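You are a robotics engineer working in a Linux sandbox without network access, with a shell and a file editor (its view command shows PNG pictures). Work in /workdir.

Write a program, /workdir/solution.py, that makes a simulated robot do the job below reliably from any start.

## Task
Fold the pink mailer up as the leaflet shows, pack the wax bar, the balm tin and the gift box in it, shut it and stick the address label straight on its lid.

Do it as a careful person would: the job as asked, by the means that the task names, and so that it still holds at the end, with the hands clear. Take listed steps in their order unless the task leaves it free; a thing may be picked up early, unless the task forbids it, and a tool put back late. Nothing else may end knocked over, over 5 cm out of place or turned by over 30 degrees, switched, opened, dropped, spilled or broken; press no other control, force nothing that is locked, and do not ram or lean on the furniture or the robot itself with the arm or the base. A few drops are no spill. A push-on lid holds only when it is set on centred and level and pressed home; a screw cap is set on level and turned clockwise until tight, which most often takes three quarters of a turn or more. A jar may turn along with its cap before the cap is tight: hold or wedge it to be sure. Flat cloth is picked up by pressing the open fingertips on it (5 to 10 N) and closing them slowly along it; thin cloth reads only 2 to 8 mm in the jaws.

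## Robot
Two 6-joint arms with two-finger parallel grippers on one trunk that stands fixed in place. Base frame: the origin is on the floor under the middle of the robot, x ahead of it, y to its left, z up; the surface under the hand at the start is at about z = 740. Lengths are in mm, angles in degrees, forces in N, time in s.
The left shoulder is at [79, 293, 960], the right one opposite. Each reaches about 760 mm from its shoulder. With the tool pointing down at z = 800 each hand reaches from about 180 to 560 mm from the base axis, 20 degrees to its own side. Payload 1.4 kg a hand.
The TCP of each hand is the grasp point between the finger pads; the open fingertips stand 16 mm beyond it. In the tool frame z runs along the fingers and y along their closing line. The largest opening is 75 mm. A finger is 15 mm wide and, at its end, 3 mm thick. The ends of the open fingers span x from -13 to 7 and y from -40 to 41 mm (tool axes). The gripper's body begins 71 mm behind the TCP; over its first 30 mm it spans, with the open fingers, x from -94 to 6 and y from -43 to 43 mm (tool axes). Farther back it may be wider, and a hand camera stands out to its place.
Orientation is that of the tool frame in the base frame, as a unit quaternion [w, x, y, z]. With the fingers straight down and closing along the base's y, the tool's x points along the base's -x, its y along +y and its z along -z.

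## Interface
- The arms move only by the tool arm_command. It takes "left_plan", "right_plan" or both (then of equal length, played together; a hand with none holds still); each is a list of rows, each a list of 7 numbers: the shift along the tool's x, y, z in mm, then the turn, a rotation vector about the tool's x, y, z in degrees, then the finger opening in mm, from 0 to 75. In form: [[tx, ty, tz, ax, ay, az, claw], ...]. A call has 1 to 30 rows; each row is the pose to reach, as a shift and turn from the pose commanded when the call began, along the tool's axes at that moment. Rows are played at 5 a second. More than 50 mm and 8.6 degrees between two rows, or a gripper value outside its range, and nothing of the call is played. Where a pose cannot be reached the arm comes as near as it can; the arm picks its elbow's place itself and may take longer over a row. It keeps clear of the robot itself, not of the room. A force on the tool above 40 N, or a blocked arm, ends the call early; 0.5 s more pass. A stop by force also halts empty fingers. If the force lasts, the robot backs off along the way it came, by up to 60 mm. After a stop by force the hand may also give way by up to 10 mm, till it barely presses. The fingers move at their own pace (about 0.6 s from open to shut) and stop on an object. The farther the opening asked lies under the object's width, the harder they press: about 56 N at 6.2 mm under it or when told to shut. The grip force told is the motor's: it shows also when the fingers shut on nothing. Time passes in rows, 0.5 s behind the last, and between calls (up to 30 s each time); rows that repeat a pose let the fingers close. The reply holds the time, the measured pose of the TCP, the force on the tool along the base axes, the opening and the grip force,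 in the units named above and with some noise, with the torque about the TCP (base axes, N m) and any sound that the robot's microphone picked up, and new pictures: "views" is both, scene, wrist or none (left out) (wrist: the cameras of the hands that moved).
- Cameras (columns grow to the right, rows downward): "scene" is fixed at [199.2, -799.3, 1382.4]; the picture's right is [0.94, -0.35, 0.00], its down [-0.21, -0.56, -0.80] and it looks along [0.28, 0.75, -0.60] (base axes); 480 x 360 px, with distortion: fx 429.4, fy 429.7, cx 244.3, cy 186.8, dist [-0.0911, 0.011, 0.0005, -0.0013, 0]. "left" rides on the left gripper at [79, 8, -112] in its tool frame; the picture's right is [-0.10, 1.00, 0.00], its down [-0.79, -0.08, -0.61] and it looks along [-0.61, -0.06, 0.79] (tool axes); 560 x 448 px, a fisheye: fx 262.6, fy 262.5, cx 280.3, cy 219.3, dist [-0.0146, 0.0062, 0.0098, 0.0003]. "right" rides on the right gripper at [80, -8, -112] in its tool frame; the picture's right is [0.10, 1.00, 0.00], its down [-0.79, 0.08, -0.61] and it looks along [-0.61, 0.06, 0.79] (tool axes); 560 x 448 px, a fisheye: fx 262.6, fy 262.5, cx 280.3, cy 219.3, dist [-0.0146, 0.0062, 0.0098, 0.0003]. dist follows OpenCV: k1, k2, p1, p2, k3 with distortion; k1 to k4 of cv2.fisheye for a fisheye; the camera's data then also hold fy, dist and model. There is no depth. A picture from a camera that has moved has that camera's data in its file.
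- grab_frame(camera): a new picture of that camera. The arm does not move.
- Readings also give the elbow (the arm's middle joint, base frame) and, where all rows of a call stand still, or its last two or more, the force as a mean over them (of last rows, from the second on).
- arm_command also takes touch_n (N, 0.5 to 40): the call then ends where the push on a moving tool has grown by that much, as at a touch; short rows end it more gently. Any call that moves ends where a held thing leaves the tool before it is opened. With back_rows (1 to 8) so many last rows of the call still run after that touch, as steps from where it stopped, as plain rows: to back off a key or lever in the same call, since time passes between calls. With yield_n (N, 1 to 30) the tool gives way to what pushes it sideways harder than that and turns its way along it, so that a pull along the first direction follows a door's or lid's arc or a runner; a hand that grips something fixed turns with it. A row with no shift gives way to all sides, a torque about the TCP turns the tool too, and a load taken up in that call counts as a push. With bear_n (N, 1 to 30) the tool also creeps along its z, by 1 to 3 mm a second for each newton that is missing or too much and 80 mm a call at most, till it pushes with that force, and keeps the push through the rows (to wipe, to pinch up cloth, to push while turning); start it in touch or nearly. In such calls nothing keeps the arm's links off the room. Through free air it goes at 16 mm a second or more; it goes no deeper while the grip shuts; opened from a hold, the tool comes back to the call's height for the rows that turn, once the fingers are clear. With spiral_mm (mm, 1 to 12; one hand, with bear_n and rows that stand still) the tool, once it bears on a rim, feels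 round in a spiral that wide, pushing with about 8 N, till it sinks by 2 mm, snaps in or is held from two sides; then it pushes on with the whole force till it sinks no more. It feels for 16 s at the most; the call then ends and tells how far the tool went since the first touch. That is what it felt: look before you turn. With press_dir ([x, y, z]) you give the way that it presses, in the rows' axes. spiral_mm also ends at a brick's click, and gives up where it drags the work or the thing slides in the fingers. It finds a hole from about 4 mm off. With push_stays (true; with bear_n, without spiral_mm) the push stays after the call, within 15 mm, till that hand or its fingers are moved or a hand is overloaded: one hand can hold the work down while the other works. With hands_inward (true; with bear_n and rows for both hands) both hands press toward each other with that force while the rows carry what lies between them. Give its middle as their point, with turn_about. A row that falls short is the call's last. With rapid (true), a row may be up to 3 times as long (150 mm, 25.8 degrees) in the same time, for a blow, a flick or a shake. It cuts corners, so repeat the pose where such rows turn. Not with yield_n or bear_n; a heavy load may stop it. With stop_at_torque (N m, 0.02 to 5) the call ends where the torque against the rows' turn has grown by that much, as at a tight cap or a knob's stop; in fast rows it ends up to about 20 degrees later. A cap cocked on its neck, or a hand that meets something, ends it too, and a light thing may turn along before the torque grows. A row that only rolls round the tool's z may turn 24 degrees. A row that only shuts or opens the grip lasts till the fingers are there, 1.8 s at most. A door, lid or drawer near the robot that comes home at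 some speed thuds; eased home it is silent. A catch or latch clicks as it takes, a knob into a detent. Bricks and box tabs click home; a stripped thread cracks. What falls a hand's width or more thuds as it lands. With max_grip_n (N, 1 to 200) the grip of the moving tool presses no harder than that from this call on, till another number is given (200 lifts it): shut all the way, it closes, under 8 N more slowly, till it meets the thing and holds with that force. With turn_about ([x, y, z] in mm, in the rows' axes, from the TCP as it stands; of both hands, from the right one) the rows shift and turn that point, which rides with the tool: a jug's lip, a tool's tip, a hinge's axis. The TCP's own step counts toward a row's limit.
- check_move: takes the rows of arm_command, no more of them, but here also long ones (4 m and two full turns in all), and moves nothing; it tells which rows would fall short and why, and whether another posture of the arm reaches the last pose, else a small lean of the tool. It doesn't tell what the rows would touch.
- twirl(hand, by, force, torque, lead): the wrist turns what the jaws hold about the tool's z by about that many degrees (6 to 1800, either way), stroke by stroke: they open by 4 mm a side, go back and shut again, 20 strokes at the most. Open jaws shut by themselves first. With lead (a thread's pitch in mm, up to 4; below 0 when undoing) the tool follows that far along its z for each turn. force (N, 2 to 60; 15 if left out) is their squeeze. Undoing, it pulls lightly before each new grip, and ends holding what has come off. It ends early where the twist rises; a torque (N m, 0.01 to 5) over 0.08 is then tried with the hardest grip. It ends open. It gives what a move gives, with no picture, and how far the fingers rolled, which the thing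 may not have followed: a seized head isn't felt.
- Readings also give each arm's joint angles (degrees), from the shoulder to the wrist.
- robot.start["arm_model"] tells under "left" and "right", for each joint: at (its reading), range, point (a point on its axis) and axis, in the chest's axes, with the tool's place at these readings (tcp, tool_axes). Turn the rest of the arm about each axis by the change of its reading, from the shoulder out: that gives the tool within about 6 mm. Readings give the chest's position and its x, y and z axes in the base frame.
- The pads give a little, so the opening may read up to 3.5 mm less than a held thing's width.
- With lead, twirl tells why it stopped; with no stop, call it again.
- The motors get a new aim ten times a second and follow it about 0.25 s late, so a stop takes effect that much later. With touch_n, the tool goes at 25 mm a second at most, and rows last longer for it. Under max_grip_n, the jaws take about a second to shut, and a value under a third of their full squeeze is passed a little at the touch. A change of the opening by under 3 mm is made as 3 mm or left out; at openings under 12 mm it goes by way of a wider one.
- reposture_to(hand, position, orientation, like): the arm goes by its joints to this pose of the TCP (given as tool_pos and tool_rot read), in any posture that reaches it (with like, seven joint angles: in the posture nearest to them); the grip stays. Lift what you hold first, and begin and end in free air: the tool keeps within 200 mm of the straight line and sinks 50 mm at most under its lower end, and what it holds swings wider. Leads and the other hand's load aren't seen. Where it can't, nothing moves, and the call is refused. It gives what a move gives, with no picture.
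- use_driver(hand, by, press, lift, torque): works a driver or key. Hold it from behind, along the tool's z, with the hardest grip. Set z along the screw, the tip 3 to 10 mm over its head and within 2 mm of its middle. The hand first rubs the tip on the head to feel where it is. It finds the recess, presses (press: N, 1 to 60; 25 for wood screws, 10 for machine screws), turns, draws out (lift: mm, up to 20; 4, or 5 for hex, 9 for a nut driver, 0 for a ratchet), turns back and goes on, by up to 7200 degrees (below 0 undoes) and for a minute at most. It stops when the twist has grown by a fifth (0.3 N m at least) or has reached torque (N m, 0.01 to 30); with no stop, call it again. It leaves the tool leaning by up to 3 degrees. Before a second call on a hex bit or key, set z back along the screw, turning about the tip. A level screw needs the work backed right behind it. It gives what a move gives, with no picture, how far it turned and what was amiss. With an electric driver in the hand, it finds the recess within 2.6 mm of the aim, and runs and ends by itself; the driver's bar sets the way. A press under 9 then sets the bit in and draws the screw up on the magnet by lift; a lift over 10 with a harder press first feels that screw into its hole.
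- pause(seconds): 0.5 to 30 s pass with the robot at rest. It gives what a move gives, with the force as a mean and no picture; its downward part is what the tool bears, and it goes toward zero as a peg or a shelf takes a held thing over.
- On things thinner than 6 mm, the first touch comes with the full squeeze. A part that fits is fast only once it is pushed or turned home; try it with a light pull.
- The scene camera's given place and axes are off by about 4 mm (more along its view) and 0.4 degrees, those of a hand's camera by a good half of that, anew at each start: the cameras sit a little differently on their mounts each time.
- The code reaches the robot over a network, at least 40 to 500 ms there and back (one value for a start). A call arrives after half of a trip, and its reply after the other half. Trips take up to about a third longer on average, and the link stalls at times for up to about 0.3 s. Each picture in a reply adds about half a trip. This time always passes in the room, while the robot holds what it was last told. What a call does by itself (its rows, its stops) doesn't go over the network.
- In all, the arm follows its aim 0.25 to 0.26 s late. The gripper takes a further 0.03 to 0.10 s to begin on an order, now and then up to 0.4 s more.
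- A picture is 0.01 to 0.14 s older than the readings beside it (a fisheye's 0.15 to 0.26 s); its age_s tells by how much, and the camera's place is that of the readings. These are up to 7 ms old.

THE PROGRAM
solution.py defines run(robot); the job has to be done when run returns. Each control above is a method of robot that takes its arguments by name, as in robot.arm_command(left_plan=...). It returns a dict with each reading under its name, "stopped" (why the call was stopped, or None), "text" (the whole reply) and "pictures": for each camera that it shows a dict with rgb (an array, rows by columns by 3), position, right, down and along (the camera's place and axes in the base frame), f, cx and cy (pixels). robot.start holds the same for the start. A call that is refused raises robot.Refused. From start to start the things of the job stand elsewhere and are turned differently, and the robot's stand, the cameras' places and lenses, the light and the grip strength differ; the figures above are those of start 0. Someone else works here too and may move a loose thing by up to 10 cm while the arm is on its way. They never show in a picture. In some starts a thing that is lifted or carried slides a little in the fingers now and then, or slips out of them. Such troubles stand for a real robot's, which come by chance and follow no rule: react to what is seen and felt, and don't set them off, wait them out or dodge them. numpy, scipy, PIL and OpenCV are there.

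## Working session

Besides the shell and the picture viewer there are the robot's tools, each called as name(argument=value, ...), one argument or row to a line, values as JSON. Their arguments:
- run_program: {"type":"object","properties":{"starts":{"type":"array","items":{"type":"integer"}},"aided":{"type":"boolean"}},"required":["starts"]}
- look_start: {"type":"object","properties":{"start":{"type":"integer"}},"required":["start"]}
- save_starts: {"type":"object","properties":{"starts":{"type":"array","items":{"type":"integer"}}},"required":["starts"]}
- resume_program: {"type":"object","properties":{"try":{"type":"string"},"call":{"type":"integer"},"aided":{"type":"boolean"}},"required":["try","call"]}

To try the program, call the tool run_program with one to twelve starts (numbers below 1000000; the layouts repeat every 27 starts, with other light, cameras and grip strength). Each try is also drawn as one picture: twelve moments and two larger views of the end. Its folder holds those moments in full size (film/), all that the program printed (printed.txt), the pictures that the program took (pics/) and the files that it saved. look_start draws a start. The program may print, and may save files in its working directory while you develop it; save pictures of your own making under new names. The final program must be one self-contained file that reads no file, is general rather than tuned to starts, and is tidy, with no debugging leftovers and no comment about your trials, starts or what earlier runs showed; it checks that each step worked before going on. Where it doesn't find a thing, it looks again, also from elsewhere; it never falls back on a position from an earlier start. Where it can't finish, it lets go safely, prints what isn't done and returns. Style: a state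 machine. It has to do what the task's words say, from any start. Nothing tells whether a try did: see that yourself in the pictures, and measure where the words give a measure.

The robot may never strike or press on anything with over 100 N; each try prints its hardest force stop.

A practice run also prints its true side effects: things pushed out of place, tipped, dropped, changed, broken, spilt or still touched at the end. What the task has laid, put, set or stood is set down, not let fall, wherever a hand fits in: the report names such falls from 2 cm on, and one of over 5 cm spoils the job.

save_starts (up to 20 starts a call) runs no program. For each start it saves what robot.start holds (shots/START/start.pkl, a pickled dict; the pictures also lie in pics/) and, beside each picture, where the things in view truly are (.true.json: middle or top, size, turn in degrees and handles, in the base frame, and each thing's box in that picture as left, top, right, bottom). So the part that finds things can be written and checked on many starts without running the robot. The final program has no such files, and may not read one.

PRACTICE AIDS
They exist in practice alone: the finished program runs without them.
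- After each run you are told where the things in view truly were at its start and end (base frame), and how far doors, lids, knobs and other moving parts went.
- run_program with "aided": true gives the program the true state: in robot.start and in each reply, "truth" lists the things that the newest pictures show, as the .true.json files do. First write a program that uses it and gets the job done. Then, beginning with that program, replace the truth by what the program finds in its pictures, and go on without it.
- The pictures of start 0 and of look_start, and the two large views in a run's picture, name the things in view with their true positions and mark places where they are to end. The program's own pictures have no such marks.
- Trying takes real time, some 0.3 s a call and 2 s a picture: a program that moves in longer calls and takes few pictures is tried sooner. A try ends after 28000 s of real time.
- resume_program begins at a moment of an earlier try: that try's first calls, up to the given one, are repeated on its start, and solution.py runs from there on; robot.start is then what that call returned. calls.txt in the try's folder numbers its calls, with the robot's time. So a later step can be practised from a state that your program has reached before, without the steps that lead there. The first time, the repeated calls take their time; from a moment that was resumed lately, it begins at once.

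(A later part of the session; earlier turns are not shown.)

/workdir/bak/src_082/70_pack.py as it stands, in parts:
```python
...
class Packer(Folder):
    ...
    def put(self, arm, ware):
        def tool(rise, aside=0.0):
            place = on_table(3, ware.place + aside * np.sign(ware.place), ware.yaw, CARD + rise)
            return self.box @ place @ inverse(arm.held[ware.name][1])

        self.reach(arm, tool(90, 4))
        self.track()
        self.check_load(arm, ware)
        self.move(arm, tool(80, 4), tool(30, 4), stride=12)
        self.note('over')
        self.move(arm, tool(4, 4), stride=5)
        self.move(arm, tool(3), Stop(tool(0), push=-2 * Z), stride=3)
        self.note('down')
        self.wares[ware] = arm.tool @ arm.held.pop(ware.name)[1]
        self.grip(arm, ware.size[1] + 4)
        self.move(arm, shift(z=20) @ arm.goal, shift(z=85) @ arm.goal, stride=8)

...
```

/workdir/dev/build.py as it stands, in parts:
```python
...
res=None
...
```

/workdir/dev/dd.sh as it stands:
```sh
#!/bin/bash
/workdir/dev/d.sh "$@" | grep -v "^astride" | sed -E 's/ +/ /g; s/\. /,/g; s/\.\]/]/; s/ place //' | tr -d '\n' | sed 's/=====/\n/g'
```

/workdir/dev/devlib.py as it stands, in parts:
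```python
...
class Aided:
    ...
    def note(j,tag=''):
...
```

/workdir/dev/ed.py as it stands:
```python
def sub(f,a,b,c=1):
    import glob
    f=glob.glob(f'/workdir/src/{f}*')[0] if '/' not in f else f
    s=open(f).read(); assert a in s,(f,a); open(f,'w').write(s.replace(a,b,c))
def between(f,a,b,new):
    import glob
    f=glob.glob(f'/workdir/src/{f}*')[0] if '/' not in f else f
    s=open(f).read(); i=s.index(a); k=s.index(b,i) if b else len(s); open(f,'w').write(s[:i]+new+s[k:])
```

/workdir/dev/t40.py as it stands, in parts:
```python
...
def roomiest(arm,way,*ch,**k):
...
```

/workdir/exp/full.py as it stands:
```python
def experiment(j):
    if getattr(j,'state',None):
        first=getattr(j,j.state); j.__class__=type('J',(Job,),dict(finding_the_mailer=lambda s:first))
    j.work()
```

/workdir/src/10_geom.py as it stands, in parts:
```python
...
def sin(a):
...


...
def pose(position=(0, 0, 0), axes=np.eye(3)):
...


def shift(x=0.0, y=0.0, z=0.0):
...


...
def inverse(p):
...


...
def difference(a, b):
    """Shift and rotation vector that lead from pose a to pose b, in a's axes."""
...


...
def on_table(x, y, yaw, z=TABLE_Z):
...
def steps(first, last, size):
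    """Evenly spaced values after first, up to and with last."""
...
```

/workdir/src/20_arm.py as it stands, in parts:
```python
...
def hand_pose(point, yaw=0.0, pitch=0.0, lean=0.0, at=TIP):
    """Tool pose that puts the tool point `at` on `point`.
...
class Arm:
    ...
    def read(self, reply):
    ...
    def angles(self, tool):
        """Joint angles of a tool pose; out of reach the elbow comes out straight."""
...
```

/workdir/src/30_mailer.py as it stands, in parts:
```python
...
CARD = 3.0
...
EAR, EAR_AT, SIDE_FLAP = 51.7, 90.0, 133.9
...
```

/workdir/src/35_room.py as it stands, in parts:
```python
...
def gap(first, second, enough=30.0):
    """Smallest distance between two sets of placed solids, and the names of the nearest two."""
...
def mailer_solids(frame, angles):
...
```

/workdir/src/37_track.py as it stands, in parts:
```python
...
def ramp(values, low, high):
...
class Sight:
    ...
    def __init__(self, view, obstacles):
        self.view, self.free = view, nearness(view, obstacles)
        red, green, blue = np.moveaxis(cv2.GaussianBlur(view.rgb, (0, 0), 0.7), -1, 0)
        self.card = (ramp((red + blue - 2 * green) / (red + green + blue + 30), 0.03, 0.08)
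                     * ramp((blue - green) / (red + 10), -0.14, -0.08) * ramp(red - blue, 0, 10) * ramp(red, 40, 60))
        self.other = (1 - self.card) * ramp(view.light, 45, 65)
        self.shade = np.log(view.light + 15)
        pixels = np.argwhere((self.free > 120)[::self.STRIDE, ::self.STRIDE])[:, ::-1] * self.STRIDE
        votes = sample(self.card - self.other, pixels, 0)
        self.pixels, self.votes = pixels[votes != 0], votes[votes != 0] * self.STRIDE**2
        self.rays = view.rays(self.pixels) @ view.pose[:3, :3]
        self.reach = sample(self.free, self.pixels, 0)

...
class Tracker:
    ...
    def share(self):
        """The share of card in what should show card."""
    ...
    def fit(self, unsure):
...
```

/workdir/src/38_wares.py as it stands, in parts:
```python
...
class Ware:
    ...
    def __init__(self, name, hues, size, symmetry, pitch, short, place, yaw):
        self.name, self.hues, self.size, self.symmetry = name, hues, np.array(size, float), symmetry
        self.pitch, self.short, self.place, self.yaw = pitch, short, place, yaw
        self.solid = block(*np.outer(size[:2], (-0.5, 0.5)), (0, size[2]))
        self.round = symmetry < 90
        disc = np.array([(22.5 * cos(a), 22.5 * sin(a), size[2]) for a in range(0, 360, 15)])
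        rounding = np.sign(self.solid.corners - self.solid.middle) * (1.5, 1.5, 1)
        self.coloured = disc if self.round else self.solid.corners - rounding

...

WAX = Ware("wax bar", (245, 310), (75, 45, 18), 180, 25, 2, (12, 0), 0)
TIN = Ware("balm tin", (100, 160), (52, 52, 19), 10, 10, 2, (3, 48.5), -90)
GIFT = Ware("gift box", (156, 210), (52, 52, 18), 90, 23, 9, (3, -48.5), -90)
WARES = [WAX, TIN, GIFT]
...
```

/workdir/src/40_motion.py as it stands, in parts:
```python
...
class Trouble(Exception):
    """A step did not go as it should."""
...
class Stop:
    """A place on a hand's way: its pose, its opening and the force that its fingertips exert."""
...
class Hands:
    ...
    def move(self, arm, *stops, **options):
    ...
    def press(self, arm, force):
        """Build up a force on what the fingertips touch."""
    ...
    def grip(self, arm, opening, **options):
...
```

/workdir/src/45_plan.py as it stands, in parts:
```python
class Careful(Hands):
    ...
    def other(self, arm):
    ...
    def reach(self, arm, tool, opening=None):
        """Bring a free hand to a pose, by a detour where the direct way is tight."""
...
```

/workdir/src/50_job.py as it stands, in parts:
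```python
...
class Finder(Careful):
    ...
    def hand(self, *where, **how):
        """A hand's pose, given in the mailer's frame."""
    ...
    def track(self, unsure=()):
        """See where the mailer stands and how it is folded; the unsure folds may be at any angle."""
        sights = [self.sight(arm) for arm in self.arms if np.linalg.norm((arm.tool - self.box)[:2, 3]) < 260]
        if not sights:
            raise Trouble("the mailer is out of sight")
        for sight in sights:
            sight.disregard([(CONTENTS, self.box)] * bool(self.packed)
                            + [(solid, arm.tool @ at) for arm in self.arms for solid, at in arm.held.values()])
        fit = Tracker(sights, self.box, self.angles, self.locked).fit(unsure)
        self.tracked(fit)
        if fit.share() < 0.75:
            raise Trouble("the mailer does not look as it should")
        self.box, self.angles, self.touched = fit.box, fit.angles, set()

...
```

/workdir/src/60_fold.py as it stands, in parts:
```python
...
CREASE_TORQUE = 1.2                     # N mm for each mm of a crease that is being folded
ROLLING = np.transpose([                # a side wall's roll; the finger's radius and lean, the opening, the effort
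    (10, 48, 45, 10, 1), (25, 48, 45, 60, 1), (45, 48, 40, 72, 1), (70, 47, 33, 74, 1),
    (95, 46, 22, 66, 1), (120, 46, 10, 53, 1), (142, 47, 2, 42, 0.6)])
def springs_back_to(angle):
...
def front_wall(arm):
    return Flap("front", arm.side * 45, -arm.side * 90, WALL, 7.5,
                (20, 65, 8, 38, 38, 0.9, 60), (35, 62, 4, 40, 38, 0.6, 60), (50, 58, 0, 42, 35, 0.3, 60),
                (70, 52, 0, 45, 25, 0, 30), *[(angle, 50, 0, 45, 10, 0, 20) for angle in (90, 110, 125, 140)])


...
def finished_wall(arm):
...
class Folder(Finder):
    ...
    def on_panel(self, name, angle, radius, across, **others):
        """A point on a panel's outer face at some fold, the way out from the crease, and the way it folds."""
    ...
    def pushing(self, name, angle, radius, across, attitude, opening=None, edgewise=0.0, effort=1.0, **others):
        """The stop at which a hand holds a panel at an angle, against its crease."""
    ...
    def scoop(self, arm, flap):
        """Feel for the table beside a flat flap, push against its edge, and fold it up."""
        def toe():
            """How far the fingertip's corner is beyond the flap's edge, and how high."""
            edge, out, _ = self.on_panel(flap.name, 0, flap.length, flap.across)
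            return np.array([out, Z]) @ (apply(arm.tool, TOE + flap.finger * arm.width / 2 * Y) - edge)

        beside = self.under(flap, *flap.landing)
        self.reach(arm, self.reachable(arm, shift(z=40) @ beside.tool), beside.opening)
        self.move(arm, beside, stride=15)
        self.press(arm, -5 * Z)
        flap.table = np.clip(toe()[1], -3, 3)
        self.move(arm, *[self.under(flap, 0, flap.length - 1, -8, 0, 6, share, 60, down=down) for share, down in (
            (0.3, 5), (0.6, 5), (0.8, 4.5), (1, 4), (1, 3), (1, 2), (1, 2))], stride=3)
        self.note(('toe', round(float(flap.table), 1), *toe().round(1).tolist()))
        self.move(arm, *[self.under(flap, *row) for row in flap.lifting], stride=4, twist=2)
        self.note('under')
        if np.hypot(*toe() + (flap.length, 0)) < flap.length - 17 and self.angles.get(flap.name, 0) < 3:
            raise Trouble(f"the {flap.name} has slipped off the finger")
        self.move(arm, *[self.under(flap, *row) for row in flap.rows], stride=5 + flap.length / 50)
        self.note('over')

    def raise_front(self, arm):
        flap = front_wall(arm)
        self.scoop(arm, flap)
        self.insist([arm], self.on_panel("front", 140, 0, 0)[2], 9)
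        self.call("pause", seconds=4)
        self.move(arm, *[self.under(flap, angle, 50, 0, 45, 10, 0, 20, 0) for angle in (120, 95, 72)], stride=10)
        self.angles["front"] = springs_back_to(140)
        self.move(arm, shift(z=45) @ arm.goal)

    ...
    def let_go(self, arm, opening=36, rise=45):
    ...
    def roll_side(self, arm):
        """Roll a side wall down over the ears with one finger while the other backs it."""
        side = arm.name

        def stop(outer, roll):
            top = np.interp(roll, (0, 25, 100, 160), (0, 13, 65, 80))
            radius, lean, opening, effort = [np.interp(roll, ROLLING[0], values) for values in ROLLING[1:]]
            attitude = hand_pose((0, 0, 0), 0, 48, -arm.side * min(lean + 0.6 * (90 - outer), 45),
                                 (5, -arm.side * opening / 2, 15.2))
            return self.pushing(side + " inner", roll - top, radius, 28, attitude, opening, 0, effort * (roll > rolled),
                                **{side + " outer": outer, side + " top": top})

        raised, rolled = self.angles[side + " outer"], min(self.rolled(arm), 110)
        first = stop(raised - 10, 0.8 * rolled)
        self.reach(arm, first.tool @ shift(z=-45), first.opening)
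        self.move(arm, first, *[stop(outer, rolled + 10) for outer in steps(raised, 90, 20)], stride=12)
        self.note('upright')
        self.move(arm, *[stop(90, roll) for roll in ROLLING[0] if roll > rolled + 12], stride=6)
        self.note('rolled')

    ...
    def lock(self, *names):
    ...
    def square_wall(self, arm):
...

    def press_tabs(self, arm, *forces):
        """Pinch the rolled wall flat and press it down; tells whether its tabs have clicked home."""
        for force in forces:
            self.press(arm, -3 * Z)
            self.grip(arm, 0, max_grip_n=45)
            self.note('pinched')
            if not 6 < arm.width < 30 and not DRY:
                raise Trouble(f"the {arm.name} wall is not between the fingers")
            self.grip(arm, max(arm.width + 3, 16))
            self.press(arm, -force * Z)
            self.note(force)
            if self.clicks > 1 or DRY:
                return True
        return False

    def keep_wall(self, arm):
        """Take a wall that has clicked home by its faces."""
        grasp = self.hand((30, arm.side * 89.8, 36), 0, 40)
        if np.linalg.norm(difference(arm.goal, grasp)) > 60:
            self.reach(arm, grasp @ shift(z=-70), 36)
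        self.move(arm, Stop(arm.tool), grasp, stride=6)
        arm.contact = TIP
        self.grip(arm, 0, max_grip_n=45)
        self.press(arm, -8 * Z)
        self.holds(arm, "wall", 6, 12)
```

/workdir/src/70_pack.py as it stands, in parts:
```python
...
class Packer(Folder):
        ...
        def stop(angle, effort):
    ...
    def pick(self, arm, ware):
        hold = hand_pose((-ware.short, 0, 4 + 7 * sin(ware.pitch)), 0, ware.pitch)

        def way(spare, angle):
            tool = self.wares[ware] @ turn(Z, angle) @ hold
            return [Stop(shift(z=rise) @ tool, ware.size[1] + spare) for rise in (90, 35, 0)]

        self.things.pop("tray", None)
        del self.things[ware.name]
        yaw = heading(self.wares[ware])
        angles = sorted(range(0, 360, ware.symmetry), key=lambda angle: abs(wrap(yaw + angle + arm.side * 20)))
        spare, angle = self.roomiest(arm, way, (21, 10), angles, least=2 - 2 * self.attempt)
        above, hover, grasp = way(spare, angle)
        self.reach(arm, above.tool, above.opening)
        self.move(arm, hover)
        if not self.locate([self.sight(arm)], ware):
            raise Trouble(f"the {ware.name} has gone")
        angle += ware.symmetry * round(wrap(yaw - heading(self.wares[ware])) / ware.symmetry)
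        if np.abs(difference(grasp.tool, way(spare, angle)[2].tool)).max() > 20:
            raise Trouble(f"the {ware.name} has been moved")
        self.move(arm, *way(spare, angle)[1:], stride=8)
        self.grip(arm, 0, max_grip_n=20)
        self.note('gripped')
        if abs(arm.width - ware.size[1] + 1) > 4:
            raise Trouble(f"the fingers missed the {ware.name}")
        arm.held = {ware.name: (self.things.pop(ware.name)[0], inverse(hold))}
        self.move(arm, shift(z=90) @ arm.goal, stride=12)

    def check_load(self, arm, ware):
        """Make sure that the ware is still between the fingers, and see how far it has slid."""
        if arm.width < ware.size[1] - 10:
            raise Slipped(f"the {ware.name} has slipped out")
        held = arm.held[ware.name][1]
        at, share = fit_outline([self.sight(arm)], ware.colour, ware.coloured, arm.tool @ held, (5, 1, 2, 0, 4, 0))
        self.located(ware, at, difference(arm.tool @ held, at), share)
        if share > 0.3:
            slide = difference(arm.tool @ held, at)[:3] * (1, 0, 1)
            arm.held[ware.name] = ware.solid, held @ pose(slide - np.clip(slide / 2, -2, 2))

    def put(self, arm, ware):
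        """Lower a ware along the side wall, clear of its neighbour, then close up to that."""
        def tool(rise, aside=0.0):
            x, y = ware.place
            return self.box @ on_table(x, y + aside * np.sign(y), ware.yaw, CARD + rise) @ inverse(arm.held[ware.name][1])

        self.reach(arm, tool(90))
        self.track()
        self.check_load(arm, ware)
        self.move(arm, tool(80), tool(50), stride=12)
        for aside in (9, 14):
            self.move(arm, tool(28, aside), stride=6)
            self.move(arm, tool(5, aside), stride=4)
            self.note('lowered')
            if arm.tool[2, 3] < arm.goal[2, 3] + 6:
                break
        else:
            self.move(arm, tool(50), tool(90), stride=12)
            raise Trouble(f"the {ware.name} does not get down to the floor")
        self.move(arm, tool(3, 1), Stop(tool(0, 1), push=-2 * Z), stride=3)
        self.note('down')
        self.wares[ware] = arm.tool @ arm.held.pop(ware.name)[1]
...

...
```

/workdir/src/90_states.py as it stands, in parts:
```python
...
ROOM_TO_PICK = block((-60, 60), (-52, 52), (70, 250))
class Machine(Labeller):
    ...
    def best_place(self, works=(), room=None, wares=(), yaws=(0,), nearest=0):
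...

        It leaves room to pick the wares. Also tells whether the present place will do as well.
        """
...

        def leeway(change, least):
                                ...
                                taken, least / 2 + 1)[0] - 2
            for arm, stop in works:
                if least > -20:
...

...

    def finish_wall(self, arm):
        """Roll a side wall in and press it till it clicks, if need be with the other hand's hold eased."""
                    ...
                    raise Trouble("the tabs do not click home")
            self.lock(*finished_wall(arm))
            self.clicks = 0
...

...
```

```bash
cd /workdir && cp -r src bak/src_113 && cat > /tmp/e.py <<'E'
exec(open('dev/ed.py').read())
sub('60','''        if np.hypot(*toe() + (flap.length, 0)) < flap.length - 17 and self.angles.get(flap.name, 0) < 3:''',
'''        if flap.length > EAR and np.hypot(*toe() + (flap.length, 0)) < flap.length - 17 and self.angles.get(flap.name, 0) < 3:''')
sub('37','''        self.card = (ramp((red + blue - 2 * green) / (red + green + blue + 30), 0.03, 0.08)
                     * ramp((blue - green) / (red + 10), -0.14, -0.08) * ramp(red - blue, 0, 10) * ramp(red, 40, 60))
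        self.other = (1 - self.card) * ramp(view.light, 45, 65)
''','''        rosy = (red + blue - 2 * green) / (red + green + blue + 30)
        self.card = (ramp(rosy, 0.03, 0.08) * ramp((blue - green) / (red + 10), -0.14, -0.08)
                     * ramp(red - blue, 0, 10) * ramp(red, 40, 60))
        browned = ramp(rosy, 0.08, 0.13) * (red > blue)     # card that is lit by the table, or something else
        self.other = (1 - np.maximum(self.card, browned)) * ramp(view.light, 45, 65)
''')
sub('60','for angle in (90, 110, 125, 140)])','for angle in (90, 110, 127, FRONT_PEAK)])')
sub('60','self.on_panel("front", 140, 0, 0)','self.on_panel("front", FRONT_PEAK, 0, 0)')
sub('60','springs_back_to(140)','springs_back_to(FRONT_PEAK)')
sub('60','ROLLING = np','FRONT_PEAK = 143                        # creased so far, the front wall stays upright\nROLLING = np')
between('60','        def stop(outer, roll):','        self.note(\'upright\')','''        def stop(outer, roll, pitch=48, most=45):
            top = np.interp(roll, (0, 25, 100, 160), (0, 13, 65, 80))
            radius, lean, opening, effort = [np.interp(roll, ROLLING[0], values) for values in ROLLING[1:]]
            attitude = hand_pose((0, 0, 0), 0, np.interp(outer, (45, 90), (pitch, 48)),
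                                 -arm.side * min(lean + 0.6 * (90 - outer), np.interp(outer, (45, 90), (most, 45))),
                                 (5, -arm.side * opening / 2, 15.2))
            return self.pushing(side + " inner", roll - top, radius, 28, attitude, opening, 0, effort * (roll > rolled),
                                **{side + " outer": outer, side + " top": top})

        def way(*attitude):
            first = stop(raised - 10, 0.8 * rolled, *attitude)
            return [Stop(first.tool @ shift(z=-45), first.opening), first,
                    *[stop(outer, rolled + 10, *attitude) for outer in steps(raised, 90, 20)]]

        raised, rolled = self.angles[side + " outer"], min(self.rolled(arm), 110)
        above, *stops = way(*self.roomiest(arm, way, (48, 32, 16), (45, 32, 20)))
        self.reach(arm, above.tool, above.opening)
        self.move(arm, *stops, stride=12)
''')
between('90','    def finish_wall(self, arm):','            self.lock(*finished_wall(arm))','''    def ease_hold(self, arm, further):
        """Give a rolled wall that is being pressed down some play at the other hand."""
        if arm.holding == "ears" and further:
            self.move(arm, Stop(shift(z=3) @ arm.tool, push=3 * Z))
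        elif arm.holding == "ears":
            self.grip(arm, 9)
            self.grip(arm, 0)
        elif arm.holding:
            self.let_go(arm, rise=70)

    def finish_wall(self, arm):
        """Roll a side wall in and press it till both its tabs click."""
        if arm.name + " inner" not in self.locked:
            if self.clicks < 2:
                self.roll_side(arm)
                self.square_wall(arm)
            for turn, force in enumerate((14, 20, 26, 26)):
                if self.clicks > 1 or self.press_tabs(arm, force):
                    break
                self.press(arm, -24 * Z)
                self.ease_hold(self.other(arm), turn == 1)
                self.note('eased')
            if not self.clicks and not DRY:
                raise Trouble("the tabs do not click home")
''')
sub('90','for turn, force in enumerate((14, 20, 26, 26)):','for force in (14, 20, 26, 26):')
sub('90','turn == 1)','force == 20)')
between('60','    def press_tabs(','    def keep_wall(','''    def press_tabs(self, arm, force):
        """Pinch the rolled wall flat and press it down; tells whether its tabs have clicked home."""
        self.press(arm, -3 * Z)
        self.grip(arm, 0, max_grip_n=45)
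        self.note('pinched')
        if not 6 < arm.width < 30 and not DRY:
            raise Trouble(f"the {arm.name} wall is not between the fingers")
        self.grip(arm, max(arm.width + 3, 16))
        self.press(arm, -force * Z)
        self.note(force)
        return self.clicks > 1 or DRY

''')
sub('38','(12, 0), 0)','(12, -2.5), 0)'); sub('38','(3, 48.5)','(3, 47)'); sub('38','(3, -48.5)','(3, -52.5)')
sub('70','''        if share > 0.3:
            slide = difference(arm.tool @ held, at)[:3] * (1, 0, 1)
            arm.held[ware.name] = ware.solid, held @ pose(slide - np.clip(slide / 2, -2, 2))
''','''        if share > 0.3:
            x, _, z = difference(arm.tool @ held, at)[:3]
            arm.held[ware.name] = ware.solid, held @ shift(x * ramp(abs(x), 3, 7), 0, z - np.clip(z / 2, -2, 2))
''')
between('70','    def put(','        self.reach(arm, tool(90))','''    def over_place(self, ware, held, rise=0.0, aside=None):
        """The pose of a hand that holds a ware over its place, or so far aside from the mailer's middle."""
        x, y = ware.place
        y = np.sign(y) * aside if aside and abs(y) > 30 else y
        return self.box @ on_table(x, y, ware.yaw, CARD + rise) @ inverse(held)

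    def put(self, arm, ware):
        """Lower a ware along the side wall, clear of its neighbour, then close up to that."""
        def tool(*where):
            return self.over_place(ware, arm.held[ware.name][1], *where)

''')
sub('70','for aside in (9, 14):','for aside in (57.5, 62):')
sub('70','tool(3, 1), Stop(tool(0, 1),','tool(3), Stop(tool(0),')
sub('70','''        hold = hand_pose((-ware.short, 0, 4 + 7 * sin(ware.pitch)), 0, ware.pitch)

''','')
sub('70','turn(Z, angle) @ hold','turn(Z, angle) @ ware.hold'); sub('70','inverse(hold))}','inverse(ware.hold))}')
sub('38','''        self.pitch, self.short, self.place, self.yaw = pitch, short, place, yaw
''','''        self.hold, self.place, self.yaw = hand_pose((-short, 0, 4 + 7 * sin(pitch)), 0, pitch), place, yaw
''')
between('90','        It leaves room to pick the wares.','            for arm, stop in works:','''        It leaves room to pack the wares. Also tells whether the present place will do as well.
        """
        boards = mailer_solids(self.box, self.angles)
        taken = {**self.things, **{ware: (ROOM_TO_PICK, pose(self.wares[ware][:3, 3])) for ware in wares}}
        works = [*works, *[(self.left, Stop(self.over_place(ware, inverse(ware.hold), rise, 58), 56))
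                           for ware in wares for rise in (0, 90)]]

        def leeway(change, least):
            if change is not changes[0]:
                least = 2 * gap({name: (solid, change @ at) for name, (solid, at) in boards.items()}, taken, least / 2 + 1)[0] - 2
                if room:
                    least = 2 * gap({"room": (room, change @ self.box)}, self.things, least / 2 + 1)[0] - 2
''')
E
python3 /tmp/e.py; grep -n "ware\.\(pitch\|short\)\|def hand_pose" src/*; cat dev/d.sh; time dev/dd.sh 4 8 0 6
```

```text
src/20_arm.py:8:def hand_pose(point, yaw=0.0, pitch=0.0, lean=0.0, at=TIP):
#!/bin/bash
cd /workdir; python3 dev/dry.py exp/dryfull.py "$@" 2>&1 | cut -c1-140 | grep -v "^gripped\|^down\|^over\|nix/store\|~~\|\^^\|\[\]$"

 4[ 470,-114,0,13,17][ 420,-114,0,18,18][ 410,-122,8,-11,18] SLIDE sweep (30, 40) [(10, 'knuckles', 'o knuckles', 8)][ 420,-162,0,7,18][420,-26,0,-5,18] SLIDE heaved 41[420,-10,0,18,18] heaved 88 take_ear (20,) [(9, 'tip -1', 'right outer', 1)] heaved 89squared card -1 plate/left top/l/0squared card -1 plate/right top/r/0[420,-10,0,18,18] pick (21, 180) [(7, 'knuckles', 'left wing', 1)][420,-10,0,18,18]('steer', [0.0, -2.0, 0.0], [0.0, 2.0, 0.0]) card -0 knuckles/tuck/r/0laid card -1 label/lid/r/0
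 8[380,38,0,13,2] DRAG[380,38,0,7,2][360,-10,0,18,18][360,-10,0,18,18] sweep (30, 50) [(10, 'knuckles', 'o knuckles', 8), (11, 'camera', 'platform', 1)][360,-10,0,2,16] SLIDE[370,54,0,-15,18] SLIDE heaved 47[420,-10,0,18,18] heaved 88 take_ear (20,) [(9, 'tip -1', 'right outer', 1)] heaved 89squared card -1 plate/left top/l/0squared card -1 plate/right top/r/0[420,-10,0,18,18][420,-10,0,18,18]('steer', [0.0, -2.0, 0.0], [0.0, 2.0, 0.0]) card -0 knuckles/tuck/r/0laid card -1 label/lid/r/0
 0[460,-74,0,1,18] DRAG[460,-74,0,18,18][430,-74,0,13,18][400,-82,0,-11,18] SLIDE[ 370,-114,0,4,12] SLIDE pin (35, 90, 35) [(11, 'camera', 'feeder', 0)][420,14,0,-17,18] SLIDE heaved 41[420,-10,0,18,18] heaved 88 take_ear (20,) [(9, 'tip -1', 'right outer', 1)] heaved 89squared card -1 plate/left top/l/0squared card -1 plate/right top/r/0[420,-10,0,18,18][420,-10,0,18,18]('steer', [0.0, -2.0, 0.0], [0.0, 2.0, 0.0]) card -0 knuckles/tuck/r/0laid card -1 label/lid/r/0
 6 reach (0, 0, 0) [(-3, 'joint', 5, 5)]seen joint 2 r/5/swing[ 450,-114,0,-40,13] DRAG[ 450,-114,0,13,13][ 420,-114,0,18,18][ 410,-122,8,-11,18] SLIDE sweep (30, 40) [(10, 'knuckles', 'o knuckles', 8)][ 420,-154,8,8,18][420,-26,0,-14,18] SLIDE heaved 41[420,-10,0,18,18] heaved 88 take_ear (20,) [(9, 'tip -1', 'right outer', 1)] heaved 89squared card -1 plate/left top/l/0squared card -1 plate/right top/r/0[420,-10,0,18,18] pick (21, 270) [(11, 'knuckles', 'left wing', 1)][420,-10,0,18,18]('steer', [0.0, -2.0, 0.0], [0.0, 2.0, 0.0]) card -0 knuckles/tuck/r/0laid card -1 label/lid/r/0
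real	1m27.154s
user	2m42.717s
sys	0m0.239s
```

```bash
cd /workdir && cat > /tmp/e.py <<'E'
exec(open('dev/ed.py').read())
sub('50','if fit.share() < 0.75:','if fit.share() < 0.75 - 0.08 * self.attempt:')
E
python3 /tmp/e.py; python3 dev/build.py exp/full.py
```

```text
(no output)
```

run_program(
  starts=[6,8,9,10,11,12],
  aided=true,
)

```text
start 6: the program ran to its end; ended at 1388 s after 565 calls; force stops 0; side effects: none; picture: runs/114_start6/film.png
truly, at the start (base frame, mm): pink mailer middle [373.0, -148.0, 741.0], turned -65.0 degrees; wax bar middle [467.0, 194.0, 753.0], turned -86.0 degrees; pink mailer inside top [377.0, -147.0, 743.0], turned -65.0 degrees; balm tin middle [379.0, 183.0, 753.0], turned -75.0 degrees; gift box middle [554.0, 205.0, 753.0], turned -79.0 degrees; address label middle [425.0, -460.0, 815.0], turned -108.0 degrees; pink mailer front wall middle [293.0, -186.0, 741.0], turned to 0.0 degrees (shut 90.0, open 0.0); pink mailer right front ear middle [342.0, -290.0, 741.0], turned to -0.0 degrees (shut 90.0, open 0.0); pink mailer right outer wall middle [426.0, -263.0, 741.0], turned to -0.0 degrees (shut 90.0, open 0.0); pink mailer right wall top middle [441.0, -295.0, 741.0], turned to 0.0 degrees (shut 90.0, open 0.0); pink mailer right inner wall middle [456.0, -327.0, 741.0], turned to 0.0 degrees (shut 90.0, open 0.0); pink mailer right back ear middle [501.0, -216.0, 741.0], turned to 0.0 degrees (shut 90.0, open 0.0); pink mailer back wall middle [454.0, -111.0, 741.0], turned to -0.0 degrees (shut 90.0, open 0.0); pink mailer left front ear middle [245.0, -81.0, 741.0], turned to -0.0 degrees (shut 90.0, open 0.0); pink mailer left outer wall middle [320.0, -34.0, 741.0], turned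 to -0.0 degrees (shut 90.0, open 0.0); pink mailer left wall top middle [305.0, -1.0, 741.0], turned to 0.0 degrees (shut 90.0, open 0.0)
truly, at the end (base frame, mm): address label middle [396.0, -58.0, 806.0], turned -94.0 degrees; pink mailer left wall top middle [402.0, 54.0, 807.0], turned to 86.7 degrees (shut 90.0, open 0.0); pink mailer right wall top middle [390.0, -126.0, 807.0], turned to 80.9 degrees (shut 90.0, open 0.0); pink mailer left lid wing middle [403.0, 46.0, 780.0], turned to 89.6 degrees (shut 90.0, open 0.0); pink mailer left outer wall middle [403.0, 57.0, 774.0], turned to 89.6 degrees (shut 90.0, open 0.0); pink mailer right outer wall middle [389.0, -129.0, 774.0], turned to 89.6 degrees (shut 90.0, open 0.0); pink mailer left inner wall middle [402.0, 50.0, 775.0], turned to 92.7 degrees (shut 90.0, open 0.0); pink mailer right inner wall middle [390.0, -122.0, 776.0], turned to 98.4 degrees (shut 90.0, open 0.0); pink mailer lid middle [396.0, -36.0, 804.0], turned to 91.4 degrees (shut 90.0, open 0.0); order tray middle [467.0, 194.0, 744.0], turned -83.0 degrees; pink mailer front wall middle [339.0, -32.0, 774.0], turned to 89.4 degrees (shut 90.0, open 0.0); label feeder middle [462.0, -471.0, 777.0], turned -108.0 degrees
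truly, parts that move: pink mailer front wall turns from 90 (shut) to 0 (open) degrees: 0 at the start, 0 to 142.9 on the way, 89.4 at the end; pink mailer right front ear turns from 90 (shut) to 0 (open) degrees: -0 at the start, -17.5 to 140.5 on the way, 89.5 at the end; pink mailer right outer wall turns from 90 (shut) to 0 (open) degrees: -0 at the start, -0.1 to 94.1 on the way, 89.6 at the end; pink mailer right wall top turns from 90 (shut) to 0 (open) degrees: 0 at the start, 0 to 98.4 on the way, 80.9 at the end; pink mailer right inner wall turns from 90 (shut) to 0 (open) degrees: 0 at the start, 0 to 109.3 on the way, 98.4 at the end; pink mailer right back ear turns from 90 (shut) to 0 (open) degrees: 0 at the start, 0 to 143.7 on the way, 89.5 at the end; pink mailer back wall turns from 90 (shut) to 0 (open) degrees: -0 at the start, -0.1 to 91.2 on the way, 91 at the end; pink mailer left front ear turns from 90 (shut) to 0 (open) degrees: -0 at the start, -17.5 to 148.9 on the way, 89.5 at the end

start 8: the program ran to its end; ended at 790 s after 360 calls; force stops 1, the hardest at 40 N; side effects: none; picture: runs/114_start8/film.png
truly, at the start (base frame, mm): pink mailer middle [363.0, 31.0, 741.0], turned -66.0 degrees; wax bar middle [401.0, 344.0, 753.0], turned -106.0 degrees; pink mailer inside top [366.0, 33.0, 743.0], turned -66.0 degrees; balm tin middle [315.0, 364.0, 753.0], turned -95.0 degrees; gift box middle [486.0, 325.0, 753.0], turned -99.0 degrees; address label middle [377.0, -346.0, 815.0], turned -80.0 degrees; pink mailer front wall middle [282.0, -5.0, 741.0], turned to 0.0 degrees (shut 90.0, open 0.0); pink mailer right front ear middle [331.0, -110.0, 741.0], turned to -0.0 degrees (shut 90.0,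 open 0.0); pink mailer left inner wall middle [281.0, 211.0, 741.0], turned to 0.0 degrees (shut 90.0, open 0.0); pink mailer left wall top middle [296.0, 179.0, 741.0], turned to 0.0 degrees (shut 90.0, open 0.0); pink mailer right outer wall middle [415.0, -83.0, 741.0], turned to -0.0 degrees (shut 90.0, open 0.0); pink mailer left outer wall middle [310.0, 146.0, 741.0], turned to -0.0 degrees (shut 90.0, open 0.0); pink mailer left front ear middle [235.0, 100.0, 741.0], turned to -0.0 degrees (shut 90.0, open 0.0); pink mailer left back ear middle [395.0, 172.0, 741.0], turned to 0.0 degrees (shut 90.0, open 0.0); pink mailer right wall top middle [430.0, -116.0, 741.0], turned to 0.0 degrees (shut 90.0, open 0.0); order tray middle [401.0, 344.0, 744.0], turned -103.0 degrees
truly, at the end (base frame, mm): pink mailer middle [415.0, -3.0, 741.0], turned -93.0 degrees; wax bar middle [401.0, 344.0, 753.0], turned -106.0 degrees; pink mailer inside top [419.0, -3.0, 743.0], turned -93.0 degrees; balm tin middle [315.0, 364.0, 753.0], turned -95.0 degrees; gift box middle [486.0, 325.0, 753.0], turned -99.0 degrees; address label middle [377.0, -346.0, 815.0], turned -80.0 degrees; pink mailer right inner wall middle [411.0, -106.0, 806.0], turned to 62.3 degrees (shut 90.0, open 0.0); pink mailer right wall top middle [409.0, -138.0, 794.0], turned to 53.7 degrees (shut 90.0, open 0.0); pink mailer right back ear middle [445.0, -97.0, 774.0], turned to 83.5 degrees (shut 90.0, open 0.0); pink mailer right outer wall middle [410.0, -117.0, 766.0], turned to 49.3 degrees (shut 90.0, open 0.0); pink mailer right lid wing middle [500.0, -113.0, 853.0], turned to 0.0 degrees (shut 90.0, open 0.0); pink mailer right front ear middle [378.0, -94.0, 774.0], turned to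 84.4 degrees (shut 90.0, open 0.0); pink mailer left wall top middle [419.0, 87.0, 807.0], turned to 89.0 degrees (shut 90.0, open 0.0); pink mailer lid middle [505.0, -7.0, 853.0], turned to -28.6 degrees (shut 90.0, open 0.0); pink mailer back wall middle [474.0, -5.0, 774.0], turned to 86.5 degrees (shut 90.0, open 0.0); pink mailer front wall middle [358.0, 0.0, 774.0], turned to 87.6 degrees (shut 90.0, open 0.0)
truly, parts that move: pink mailer front wall turns from 90 (shut) to 0 (open) degrees: 0 at the start, 0 to 147.2 on the way, 87.6 at the end; pink mailer right front ear turns from 90 (shut) to 0 (open) degrees: -0 at the start, -28 to 142.7 on the way, 84.4 at the end; pink mailer left inner wall turns from 90 (shut) to 0 (open) degrees: 0 at the start, 0 to 104.6 on the way, 90.3 at the end; pink mailer left wall top turns from 90 (shut) to 0 (open) degrees: 0 at the start, 0 to 98.7 on the way, 89 at the end; pink mailer right outer wall turns from 90 (shut) to 0 (open) degrees: -0 at the start, -0 to 94.9 on the way, 49.3 at the end; pink mailer left outer wall turns from 90 (shut) to 0 (open) degrees: -0 at the start, -0 to 96 on the way, 89.5 at the end; pink mailer left front ear turns from 90 (shut) to 0 (open) degrees: -0 at the start, -28 to 147 on the way, 89.5 at the end; pink mailer left back ear turns from 90 (shut) to 0 (open) degrees: 0 at the start, 0 to 143.1 on the way, 89.5 at the end

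start 9: the program ran to its end; ended at 1065 s after 444 calls; force stops 0; side effects: none; picture: runs/114_start9/film.png
truly, at the start (base frame, mm): pink mailer middle [339.0, 42.0, 741.0], turned -107.0 degrees; wax bar middle [400.0, 388.0, 753.0], turned -87.0 degrees; pink mailer inside top [342.0, 41.0, 743.0], turned -107.0 degrees; balm tin middle [313.0, 378.0, 753.0], turned -76.0 degrees; gift box middle [488.0, 397.0, 753.0], turned -80.0 degrees; address label middle [394.0, -275.0, 815.0], turned -64.0 degrees; pink mailer front wall middle [254.0, 68.0, 741.0], turned to 0.0 degrees (shut 90.0, open 0.0); pink mailer right front ear middle [222.0, -43.0, 741.0], turned to -0.0 degrees (shut 90.0, open 0.0); pink mailer right outer wall middle [302.0, -78.0, 741.0], turned to -0.0 degrees (shut 90.0, open 0.0); pink mailer right wall top middle [292.0, -113.0, 741.0], turned to 0.0 degrees (shut 90.0, open 0.0); pink mailer right inner wall middle [282.0, -147.0, 741.0], turned to 0.0 degrees (shut 90.0, open 0.0); pink mailer back wall middle [424.0, 17.0, 741.0], turned to -0.0 degrees (shut 90.0, open 0.0); pink mailer right back ear middle [389.0, -93.0, 741.0], turned to 0.0 degrees (shut 90.0, open 0.0); pink mailer left front ear middle [288.0, 178.0, 741.0], turned to -0.0 degrees (shut 90.0, open 0.0); pink mailer left outer wall middle [375.0, 163.0, 741.0], turned to -0.0 degrees (shut 90.0, open 0.0); pink mailer left wall top middle [385.0, 197.0, 741.0], turned to 0.0 degrees (shut 90.0, open 0.0)
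truly, at the end (base frame, mm): pink mailer middle [400.0, 96.0, 741.0], turned -94.0 degrees; wax bar middle [400.0, 388.0, 753.0], turned -87.0 degrees; balm tin middle [313.0, 378.0, 753.0], turned -76.0 degrees; gift box middle [488.0, 397.0, 753.0], turned -80.0 degrees; address label middle [394.0, -275.0, 815.0], turned -64.0 degrees; pink mailer right wall top middle [393.0, 6.0, 808.0], turned to 69.7 degrees (shut 90.0, open 0.0); pink mailer right inner wall middle [394.0, 10.0, 777.0], turned to 108.7 degrees (shut 90.0, open 0.0); pink mailer right outer wall middle [393.0, 3.0, 774.0], turned to 89.8 degrees (shut 90.0, open 0.0); pink mailer right front ear middle [361.0, 9.0, 774.0], turned to 89.5 degrees (shut 90.0, open 0.0); pink mailer right back ear middle [426.0, 3.0, 774.0], turned to 89.5 degrees (shut 90.0, open 0.0); pink mailer right lid wing middle [481.0, -17.0, 853.0], turned to 0.1 degrees (shut 90.0, open 0.0); pink mailer left wall top middle [407.0, 186.0, 806.0], turned to 90.6 degrees (shut 90.0, open 0.0); pink mailer front wall middle [343.0, 100.0, 774.0], turned to 87.5 degrees (shut 90.0, open 0.0); pink mailer lid middle [490.0, 89.0, 853.0], turned to -28.4 degrees (shut 90.0, open 0.0); pink mailer back wall middle [459.0, 91.0, 774.0], turned to 86.5 degrees (shut 90.0, open 0.0); pink mailer left front ear middle [375.0, 188.0, 774.0], turned to 89.5 degrees (shut 90.0, open 0.0)
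truly, parts that move: pink mailer front wall turns from 90 (shut) to 0 (open) degrees: 0 at the start, 0 to 147 on the way, 87.5 at the end; pink mailer right front ear turns from 90 (shut) to 0 (open) degrees: -0 at the start, -27.9 to 141.9 on the way, 89.5 at the end; pink mailer right outer wall turns from 90 (shut) to 0 (open) degrees: -0 at the start, -0 to 95.2 on the way, 89.8 at the end; pink mailer right wall top turns from 90 (shut) to 0 (open) degrees: 0 at the start, 0 to 97.7 on the way, 69.7 at the end; pink mailer right inner wall turns from 90 (shut) to 0 (open) degrees: 0 at the start, 0 to 110.5 on the way, 108.7 at the end; pink mailer back wall turns from 90 (shut) to 0 (open) degrees: -0 at the start, -0 to 89.5 on the way, 86.5 at the end; pink mailer right back ear turns from 90 (shut) to 0 (open) degrees: 0 at the start, 0 to 140.6 on the way, 89.5 at the end; pink mailer left front ear turns from 90 (shut) to 0 (open) degrees: -0 at the start, -27.9 to 133.6 on the way, 89.5 at the end

start 10: the program ran to its end; ended at 907 s after 422 calls; force stops 1, the hardest at 40 N; side effects: order box right side is still touched; order box right inner is still touched; picture: runs/114_start10/film.png
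truly, at the start (base frame, mm): pink mailer middle [384.0, -99.0, 741.0], turned -93.0 degrees; wax bar middle [452.0, 234.0, 753.0], turned -87.0 degrees; pink mailer inside top [388.0, -99.0, 743.0], turned -93.0 degrees; balm tin middle [364.0, 225.0, 753.0], turned -76.0 degrees; gift box middle [539.0, 242.0, 753.0], turned -80.0 degrees; address label middle [437.0, -414.0, 815.0], turned -97.0 degrees; pink mailer right outer wall middle [378.0, -225.0, 741.0], turned to -0.0 degrees (shut 90.0, open 0.0); pink mailer right front ear middle [291.0, -209.0, 741.0], turned to -0.0 degrees (shut 90.0, open 0.0); pink mailer right wall top middle [376.0, -260.0, 741.0], turned to 0.0 degrees (shut 90.0, open 0.0); pink mailer front wall middle [296.0, -94.0, 741.0], turned to 0.0 degrees (shut 90.0, open 0.0); pink mailer right inner wall middle [374.0, -296.0, 741.0], turned to 0.0 degrees (shut 90.0, open 0.0); pink mailer right back ear middle [466.0, -218.0, 741.0], turned to 0.0 degrees (shut 90.0, open 0.0); pink mailer back wall middle [473.0, -104.0, 741.0], turned to -0.0 degrees (shut 90.0, open 0.0); pink mailer left front ear middle [303.0, 21.0, 741.0], turned to -0.0 degrees (shut 90.0, open 0.0); pink mailer left outer wall middle [391.0, 27.0, 741.0], turned to -0.0 degrees (shut 90.0, open 0.0); pink mailer right lid wing middle [555.0, -214.0, 741.0], turned to 0.0 degrees (shut 90.0, open 0.0)
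truly, at the end (base frame, mm): pink mailer middle [388.0, -7.0, 771.0], turned -107.0 degrees; wax bar middle [452.0, 234.0, 753.0], turned -87.0 degrees; pink mailer inside top [392.0, -7.0, 773.0], turned -107.0 degrees; balm tin middle [364.0, 225.0, 753.0], turned -76.0 degrees; gift box middle [539.0, 242.0, 753.0], turned -80.0 degrees; address label middle [437.0, -414.0, 815.0], turned -97.0 degrees; pink mailer right back ear middle [398.0, -88.0, 831.0], turned to 88.9 degrees (shut 90.0, open 0.0); pink mailer right inner wall middle [373.0, -57.0, 840.0], turned to 104.3 degrees (shut 90.0, open 0.0); pink mailer right outer wall middle [365.0, -84.0, 832.0], turned to 85.8 degrees (shut 90.0, open 0.0); pink mailer right wall top middle [368.0, -73.0, 866.0], turned to 33.2 degrees (shut 90.0, open 0.0); pink mailer right front ear middle [335.0, -70.0, 830.0], turned to 89.1 degrees (shut 90.0, open 0.0); pink mailer right lid wing middle [455.0, -95.0, 911.0], turned to 0.0 degrees (shut 90.0, open 0.0); pink mailer back wall middle [447.0, -14.0, 802.0], turned to 86.2 degrees (shut 90.0, open 0.0); pink mailer left wall top middle [418.0, 95.0, 804.0], turned to 88.0 degrees (shut 90.0, open 0.0); pink mailer lid middle [484.0, 2.0, 877.0], turned to -27.9 degrees (shut 90.0, open 0.0); pink mailer front wall middle [335.0, 20.0, 802.0], turned to 88.0 degrees (shut 90.0, open 0.0)
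truly, parts that move: pink mailer right outer wall turns from 90 (shut) to 0 (open) degrees: -0 at the start, -0 to 95.5 on the way, 85.8 at the end; pink mailer right front ear turns from 90 (shut) to 0 (open) degrees: -0 at the start, -27.9 to 142.5 on the way, 89.1 at the end; pink mailer right wall top turns from 90 (shut) to 0 (open) degrees: 0 at the start, -14.4 to 98.1 on the way, 33.2 at the end; pink mailer front wall turns from 90 (shut) to 0 (open) degrees: 0 at the start, 0 to 147.2 on the way, 88 at the end; pink mailer right inner wall turns from 90 (shut) to 0 (open) degrees: 0 at the start, 0 to 135 on the way, 104.3 at the end; pink mailer right back ear turns from 90 (shut) to 0 (open) degrees: 0 at the start, 0 to 146.4 on the way, 88.9 at the end; pink mailer back wall turns from 90 (shut) to 0 (open) degrees: -0 at the start, -0.1 to 89 on the way, 86.2 at the end; pink mailer left front ear turns from 90 (shut) to 0 (open) degrees: -0 at the start, -27.9 to 151.8 on the way, 89.5 at the end

start 11: the program ran to its end; ended at 1126 s after 446 calls; force stops 0; side effects: none; picture: runs/114_start11/film.png
truly, at the start (base frame, mm): pink mailer middle [441.0, -55.0, 741.0], turned -81.0 degrees; wax bar middle [502.0, 283.0, 753.0], turned -89.0 degrees; pink mailer inside top [445.0, -55.0, 743.0], turned -81.0 degrees; balm tin middle [414.0, 278.0, 753.0], turned -78.0 degrees; gift box middle [590.0, 289.0, 753.0], turned -82.0 degrees; address label middle [507.0, -346.0, 815.0], turned -84.0 degrees; pink mailer front wall middle [354.0, -69.0, 741.0], turned to 0.0 degrees (shut 90.0, open 0.0); pink mailer right front ear middle [373.0, -183.0, 741.0], turned to -0.0 degrees (shut 90.0, open 0.0); pink mailer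 right outer wall middle [461.0, -180.0, 741.0], turned to -0.0 degrees (shut 90.0, open 0.0); pink mailer left front ear middle [337.0, 45.0, 741.0], turned to -0.0 degrees (shut 90.0, open 0.0); pink mailer right wall top middle [467.0, -215.0, 741.0], turned to 0.0 degrees (shut 90.0, open 0.0); pink mailer right inner wall middle [472.0, -250.0, 741.0], turned to 0.0 degrees (shut 90.0, open 0.0); pink mailer left outer wall middle [421.0, 69.0, 741.0], turned to -0.0 degrees (shut 90.0, open 0.0); pink mailer back wall middle [529.0, -41.0, 741.0], turned to -0.0 degrees (shut 90.0, open 0.0); pink mailer right back ear middle [546.0, -155.0, 741.0], turned to 0.0 degrees (shut 90.0, open 0.0); pink mailer left wall top middle [416.0, 105.0, 741.0], turned to 0.0 degrees (shut 90.0, open 0.0)
truly, at the end (base frame, mm): pink mailer middle [447.0, 49.0, 741.0], turned -89.0 degrees; wax bar middle [453.0, 48.0, 752.0], turned 0.0 degrees; pink mailer inside top [451.0, 49.0, 743.0], turned -89.0 degrees; balm tin middle [446.0, 97.0, 752.0], turned -150.0 degrees; gift box middle [590.0, 288.0, 753.0], turned -82.0 degrees; pink mailer left wall top middle [446.0, 139.0, 807.0], turned to 89.4 degrees (shut 90.0, open 0.0); pink mailer left lid wing middle [530.0, 156.0, 854.0], turned to 0.4 degrees (shut 90.0, open 0.0); pink mailer lid middle [532.0, 50.0, 854.0], turned to -29.5 degrees (shut 90.0, open 0.0); pink mailer left inner wall middle [446.0, 135.0, 775.0], turned to 89.9 degrees (shut 90.0, open 0.0); pink mailer left outer wall middle [446.0, 143.0, 774.0], turned to 89.6 degrees (shut 90.0, open 0.0); pink mailer back wall middle [504.0, 50.0, 774.0], turned to 89.3 degrees (shut 90.0, open 0.0); pink mailer front wall middle [390.0, 48.0, 774.0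], turned to 89.4 degrees (shut 90.0, open 0.0); pink mailer right wall top middle [448.0, -41.0, 807.0], turned to 88.8 degrees (shut 90.0, open 0.0); pink mailer tuck flap middle [574.0, 50.0, 926.0], turned to -0.0 degrees (shut 90.0, open 0.0); pink mailer right lid wing middle [533.0, -56.0, 854.0], turned to 0.0 degrees (shut 90.0, open 0.0); pink mailer right outer wall middle [448.0, -45.0, 774.0], turned to 89.6 degrees (shut 90.0, open 0.0)
truly, parts that move: pink mailer front wall turns from 90 (shut) to 0 (open) degrees: 0 at the start, 0 to 147 on the way, 89.4 at the end; pink mailer right front ear turns from 90 (shut) to 0 (open) degrees: -0 at the start, -27.9 to 141.5 on the way, 89.5 at the end; pink mailer right outer wall turns from 90 (shut) to 0 (open) degrees: -0 at the start, -0 to 95 on the way, 89.6 at the end; pink mailer left front ear turns from 90 (shut) to 0 (open) degrees: -0 at the start, -27.9 to 134.6 on the way, 89.5 at the end; pink mailer right wall top turns from 90 (shut) to 0 (open) degrees: 0 at the start, 0 to 97.8 on the way, 88.8 at the end; pink mailer right inner wall turns from 90 (shut) to 0 (open) degrees: 0 at the start, 0 to 107.3 on the way, 90.6 at the end; pink mailer left outer wall turns from 90 (shut) to 0 (open) degrees: -0 at the start, -0 to 95.9 on the way, 89.6 at the end; pink mailer back wall turns from 90 (shut) to 0 (open) degrees: -0 at the start, -0 to 89.3 on the way, 89.3 at the end

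start 12: the program ran to its end; ended at 814 s after 366 calls; force stops 0; side effects: none; picture: runs/114_start12/film.png
truly, at the start (base frame, mm): pink mailer middle [387.0, -116.0, 741.0], turned -66.0 degrees; wax bar middle [465.0, 270.0, 753.0], turned -109.0 degrees; pink mailer inside top [390.0, -114.0, 743.0], turned -66.0 degrees; balm tin middle [381.0, 294.0, 753.0], turned -98.0 degrees; gift box middle [550.0, 246.0, 753.0], turned -102.0 degrees; address label middle [467.0, -447.0, 815.0], turned -81.0 degrees; pink mailer front wall middle [306.0, -153.0, 741.0], turned to 0.0 degrees (shut 90.0, open 0.0); pink mailer left front ear middle [260.0, -47.0, 741.0], turned to -0.0 degrees (shut 90.0, open 0.0); pink mailer left outer wall middle [335.0, -1.0, 741.0], turned to -0.0 degrees (shut 90.0, open 0.0); pink mailer left wall top middle [320.0, 31.0, 741.0], turned to 0.0 degrees (shut 90.0, open 0.0); pink mailer back wall middle [468.0, -79.0, 741.0], turned to -0.0 degrees (shut 90.0, open 0.0); pink mailer left back ear middle [419.0, 25.0, 741.0], turned to 0.0 degrees (shut 90.0, open 0.0); pink mailer left inner wall middle [306.0, 64.0, 741.0], turned to 0.0 degrees (shut 90.0, open 0.0); pink mailer right front ear middle [354.0, -257.0, 741.0], turned to -0.0 degrees (shut 90.0, open 0.0); pink mailer right outer wall middle [439.0, -231.0, 741.0], turned to -0.0 degrees (shut 90.0, open 0.0); pink mailer right wall top middle [454.0, -263.0, 741.0], turned to 0.0 degrees (shut 90.0, open 0.0)
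truly, at the end (base frame, mm): pink mailer middle [425.0, 4.0, 759.0], turned -96.0 degrees; wax bar middle [465.0, 270.0, 753.0], turned -109.0 degrees; pink mailer inside top [430.0, 3.0, 759.0], turned -96.0 degrees; balm tin middle [381.0, 294.0, 753.0], turned -98.0 degrees; gift box middle [550.0, 246.0, 753.0], turned -102.0 degrees; address label middle [467.0, -447.0, 815.0], turned -81.0 degrees; pink mailer right front ear middle [392.0, -89.0, 802.0], turned to 78.0 degrees (shut 90.0, open 0.0); pink mailer left inner wall middle [459.0, 111.0, 829.0], turned to 64.5 degrees (shut 90.0, open 0.0); pink mailer left front ear middle [411.0, 96.0, 802.0], turned to 87.9 degrees (shut 90.0, open 0.0); pink mailer right outer wall middle [416.0, -120.0, 769.0], turned to 18.7 degrees (shut 90.0, open 0.0); pink mailer right wall top middle [417.0, -154.0, 780.0], turned to 1.0 degrees (shut 90.0, open 0.0); pink mailer front wall middle [378.0, 8.0, 808.0], turned to 82.3 degrees (shut 90.0, open 0.0); pink mailer left wall top middle [455.0, 138.0, 809.0], turned to 33.0 degrees (shut 90.0, open 0.0); pink mailer left outer wall middle [444.0, 117.0, 782.0], turned to 49.3 degrees (shut 90.0, open 0.0); pink mailer right back ear middle [488.0, -101.0, 776.0], turned to 71.9 degrees (shut 90.0, open 0.0); pink mailer right inner wall middle [417.0, -188.0, 792.0], turned to 1.0 degrees (shut 90.0, open 0.0)
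truly, parts that move: pink mailer front wall turns from 90 (shut) to 0 (open) degrees: 0 at the start, 0 to 146.9 on the way, 82.3 at the end; pink mailer left front ear turns from 90 (shut) to 0 (open) degrees: -0 at the start, -27.9 to 150.3 on the way, 87.9 at the end; pink mailer left outer wall turns from 90 (shut) to 0 (open) degrees: -0 at the start, -0 to 95.5 on the way, 49.3 at the end; pink mailer left wall top turns from 90 (shut) to 0 (open) degrees: 0 at the start, 0 to 91 on the way, 33 at the end; pink mailer back wall turns from 90 (shut) to 0 (open) degrees: -0 at the start, -0 to 90.3 on the way, 41.4 at the end; pink mailer left back ear turns from 90 (shut) to 0 (open) degrees: 0 at the start, 0 to 143.5 on the way, 80.5 at the end; pink mailer left inner wall turns from 90 (shut) to 0 (open) degrees: 0 at the start, 0 to 111.1 on the way, 64.5 at the end; pink mailer right front ear turns from 90 (shut) to 0 (open) degrees: -0 at the start, -27.9 to 142.8 on the way, 78 at the end
```

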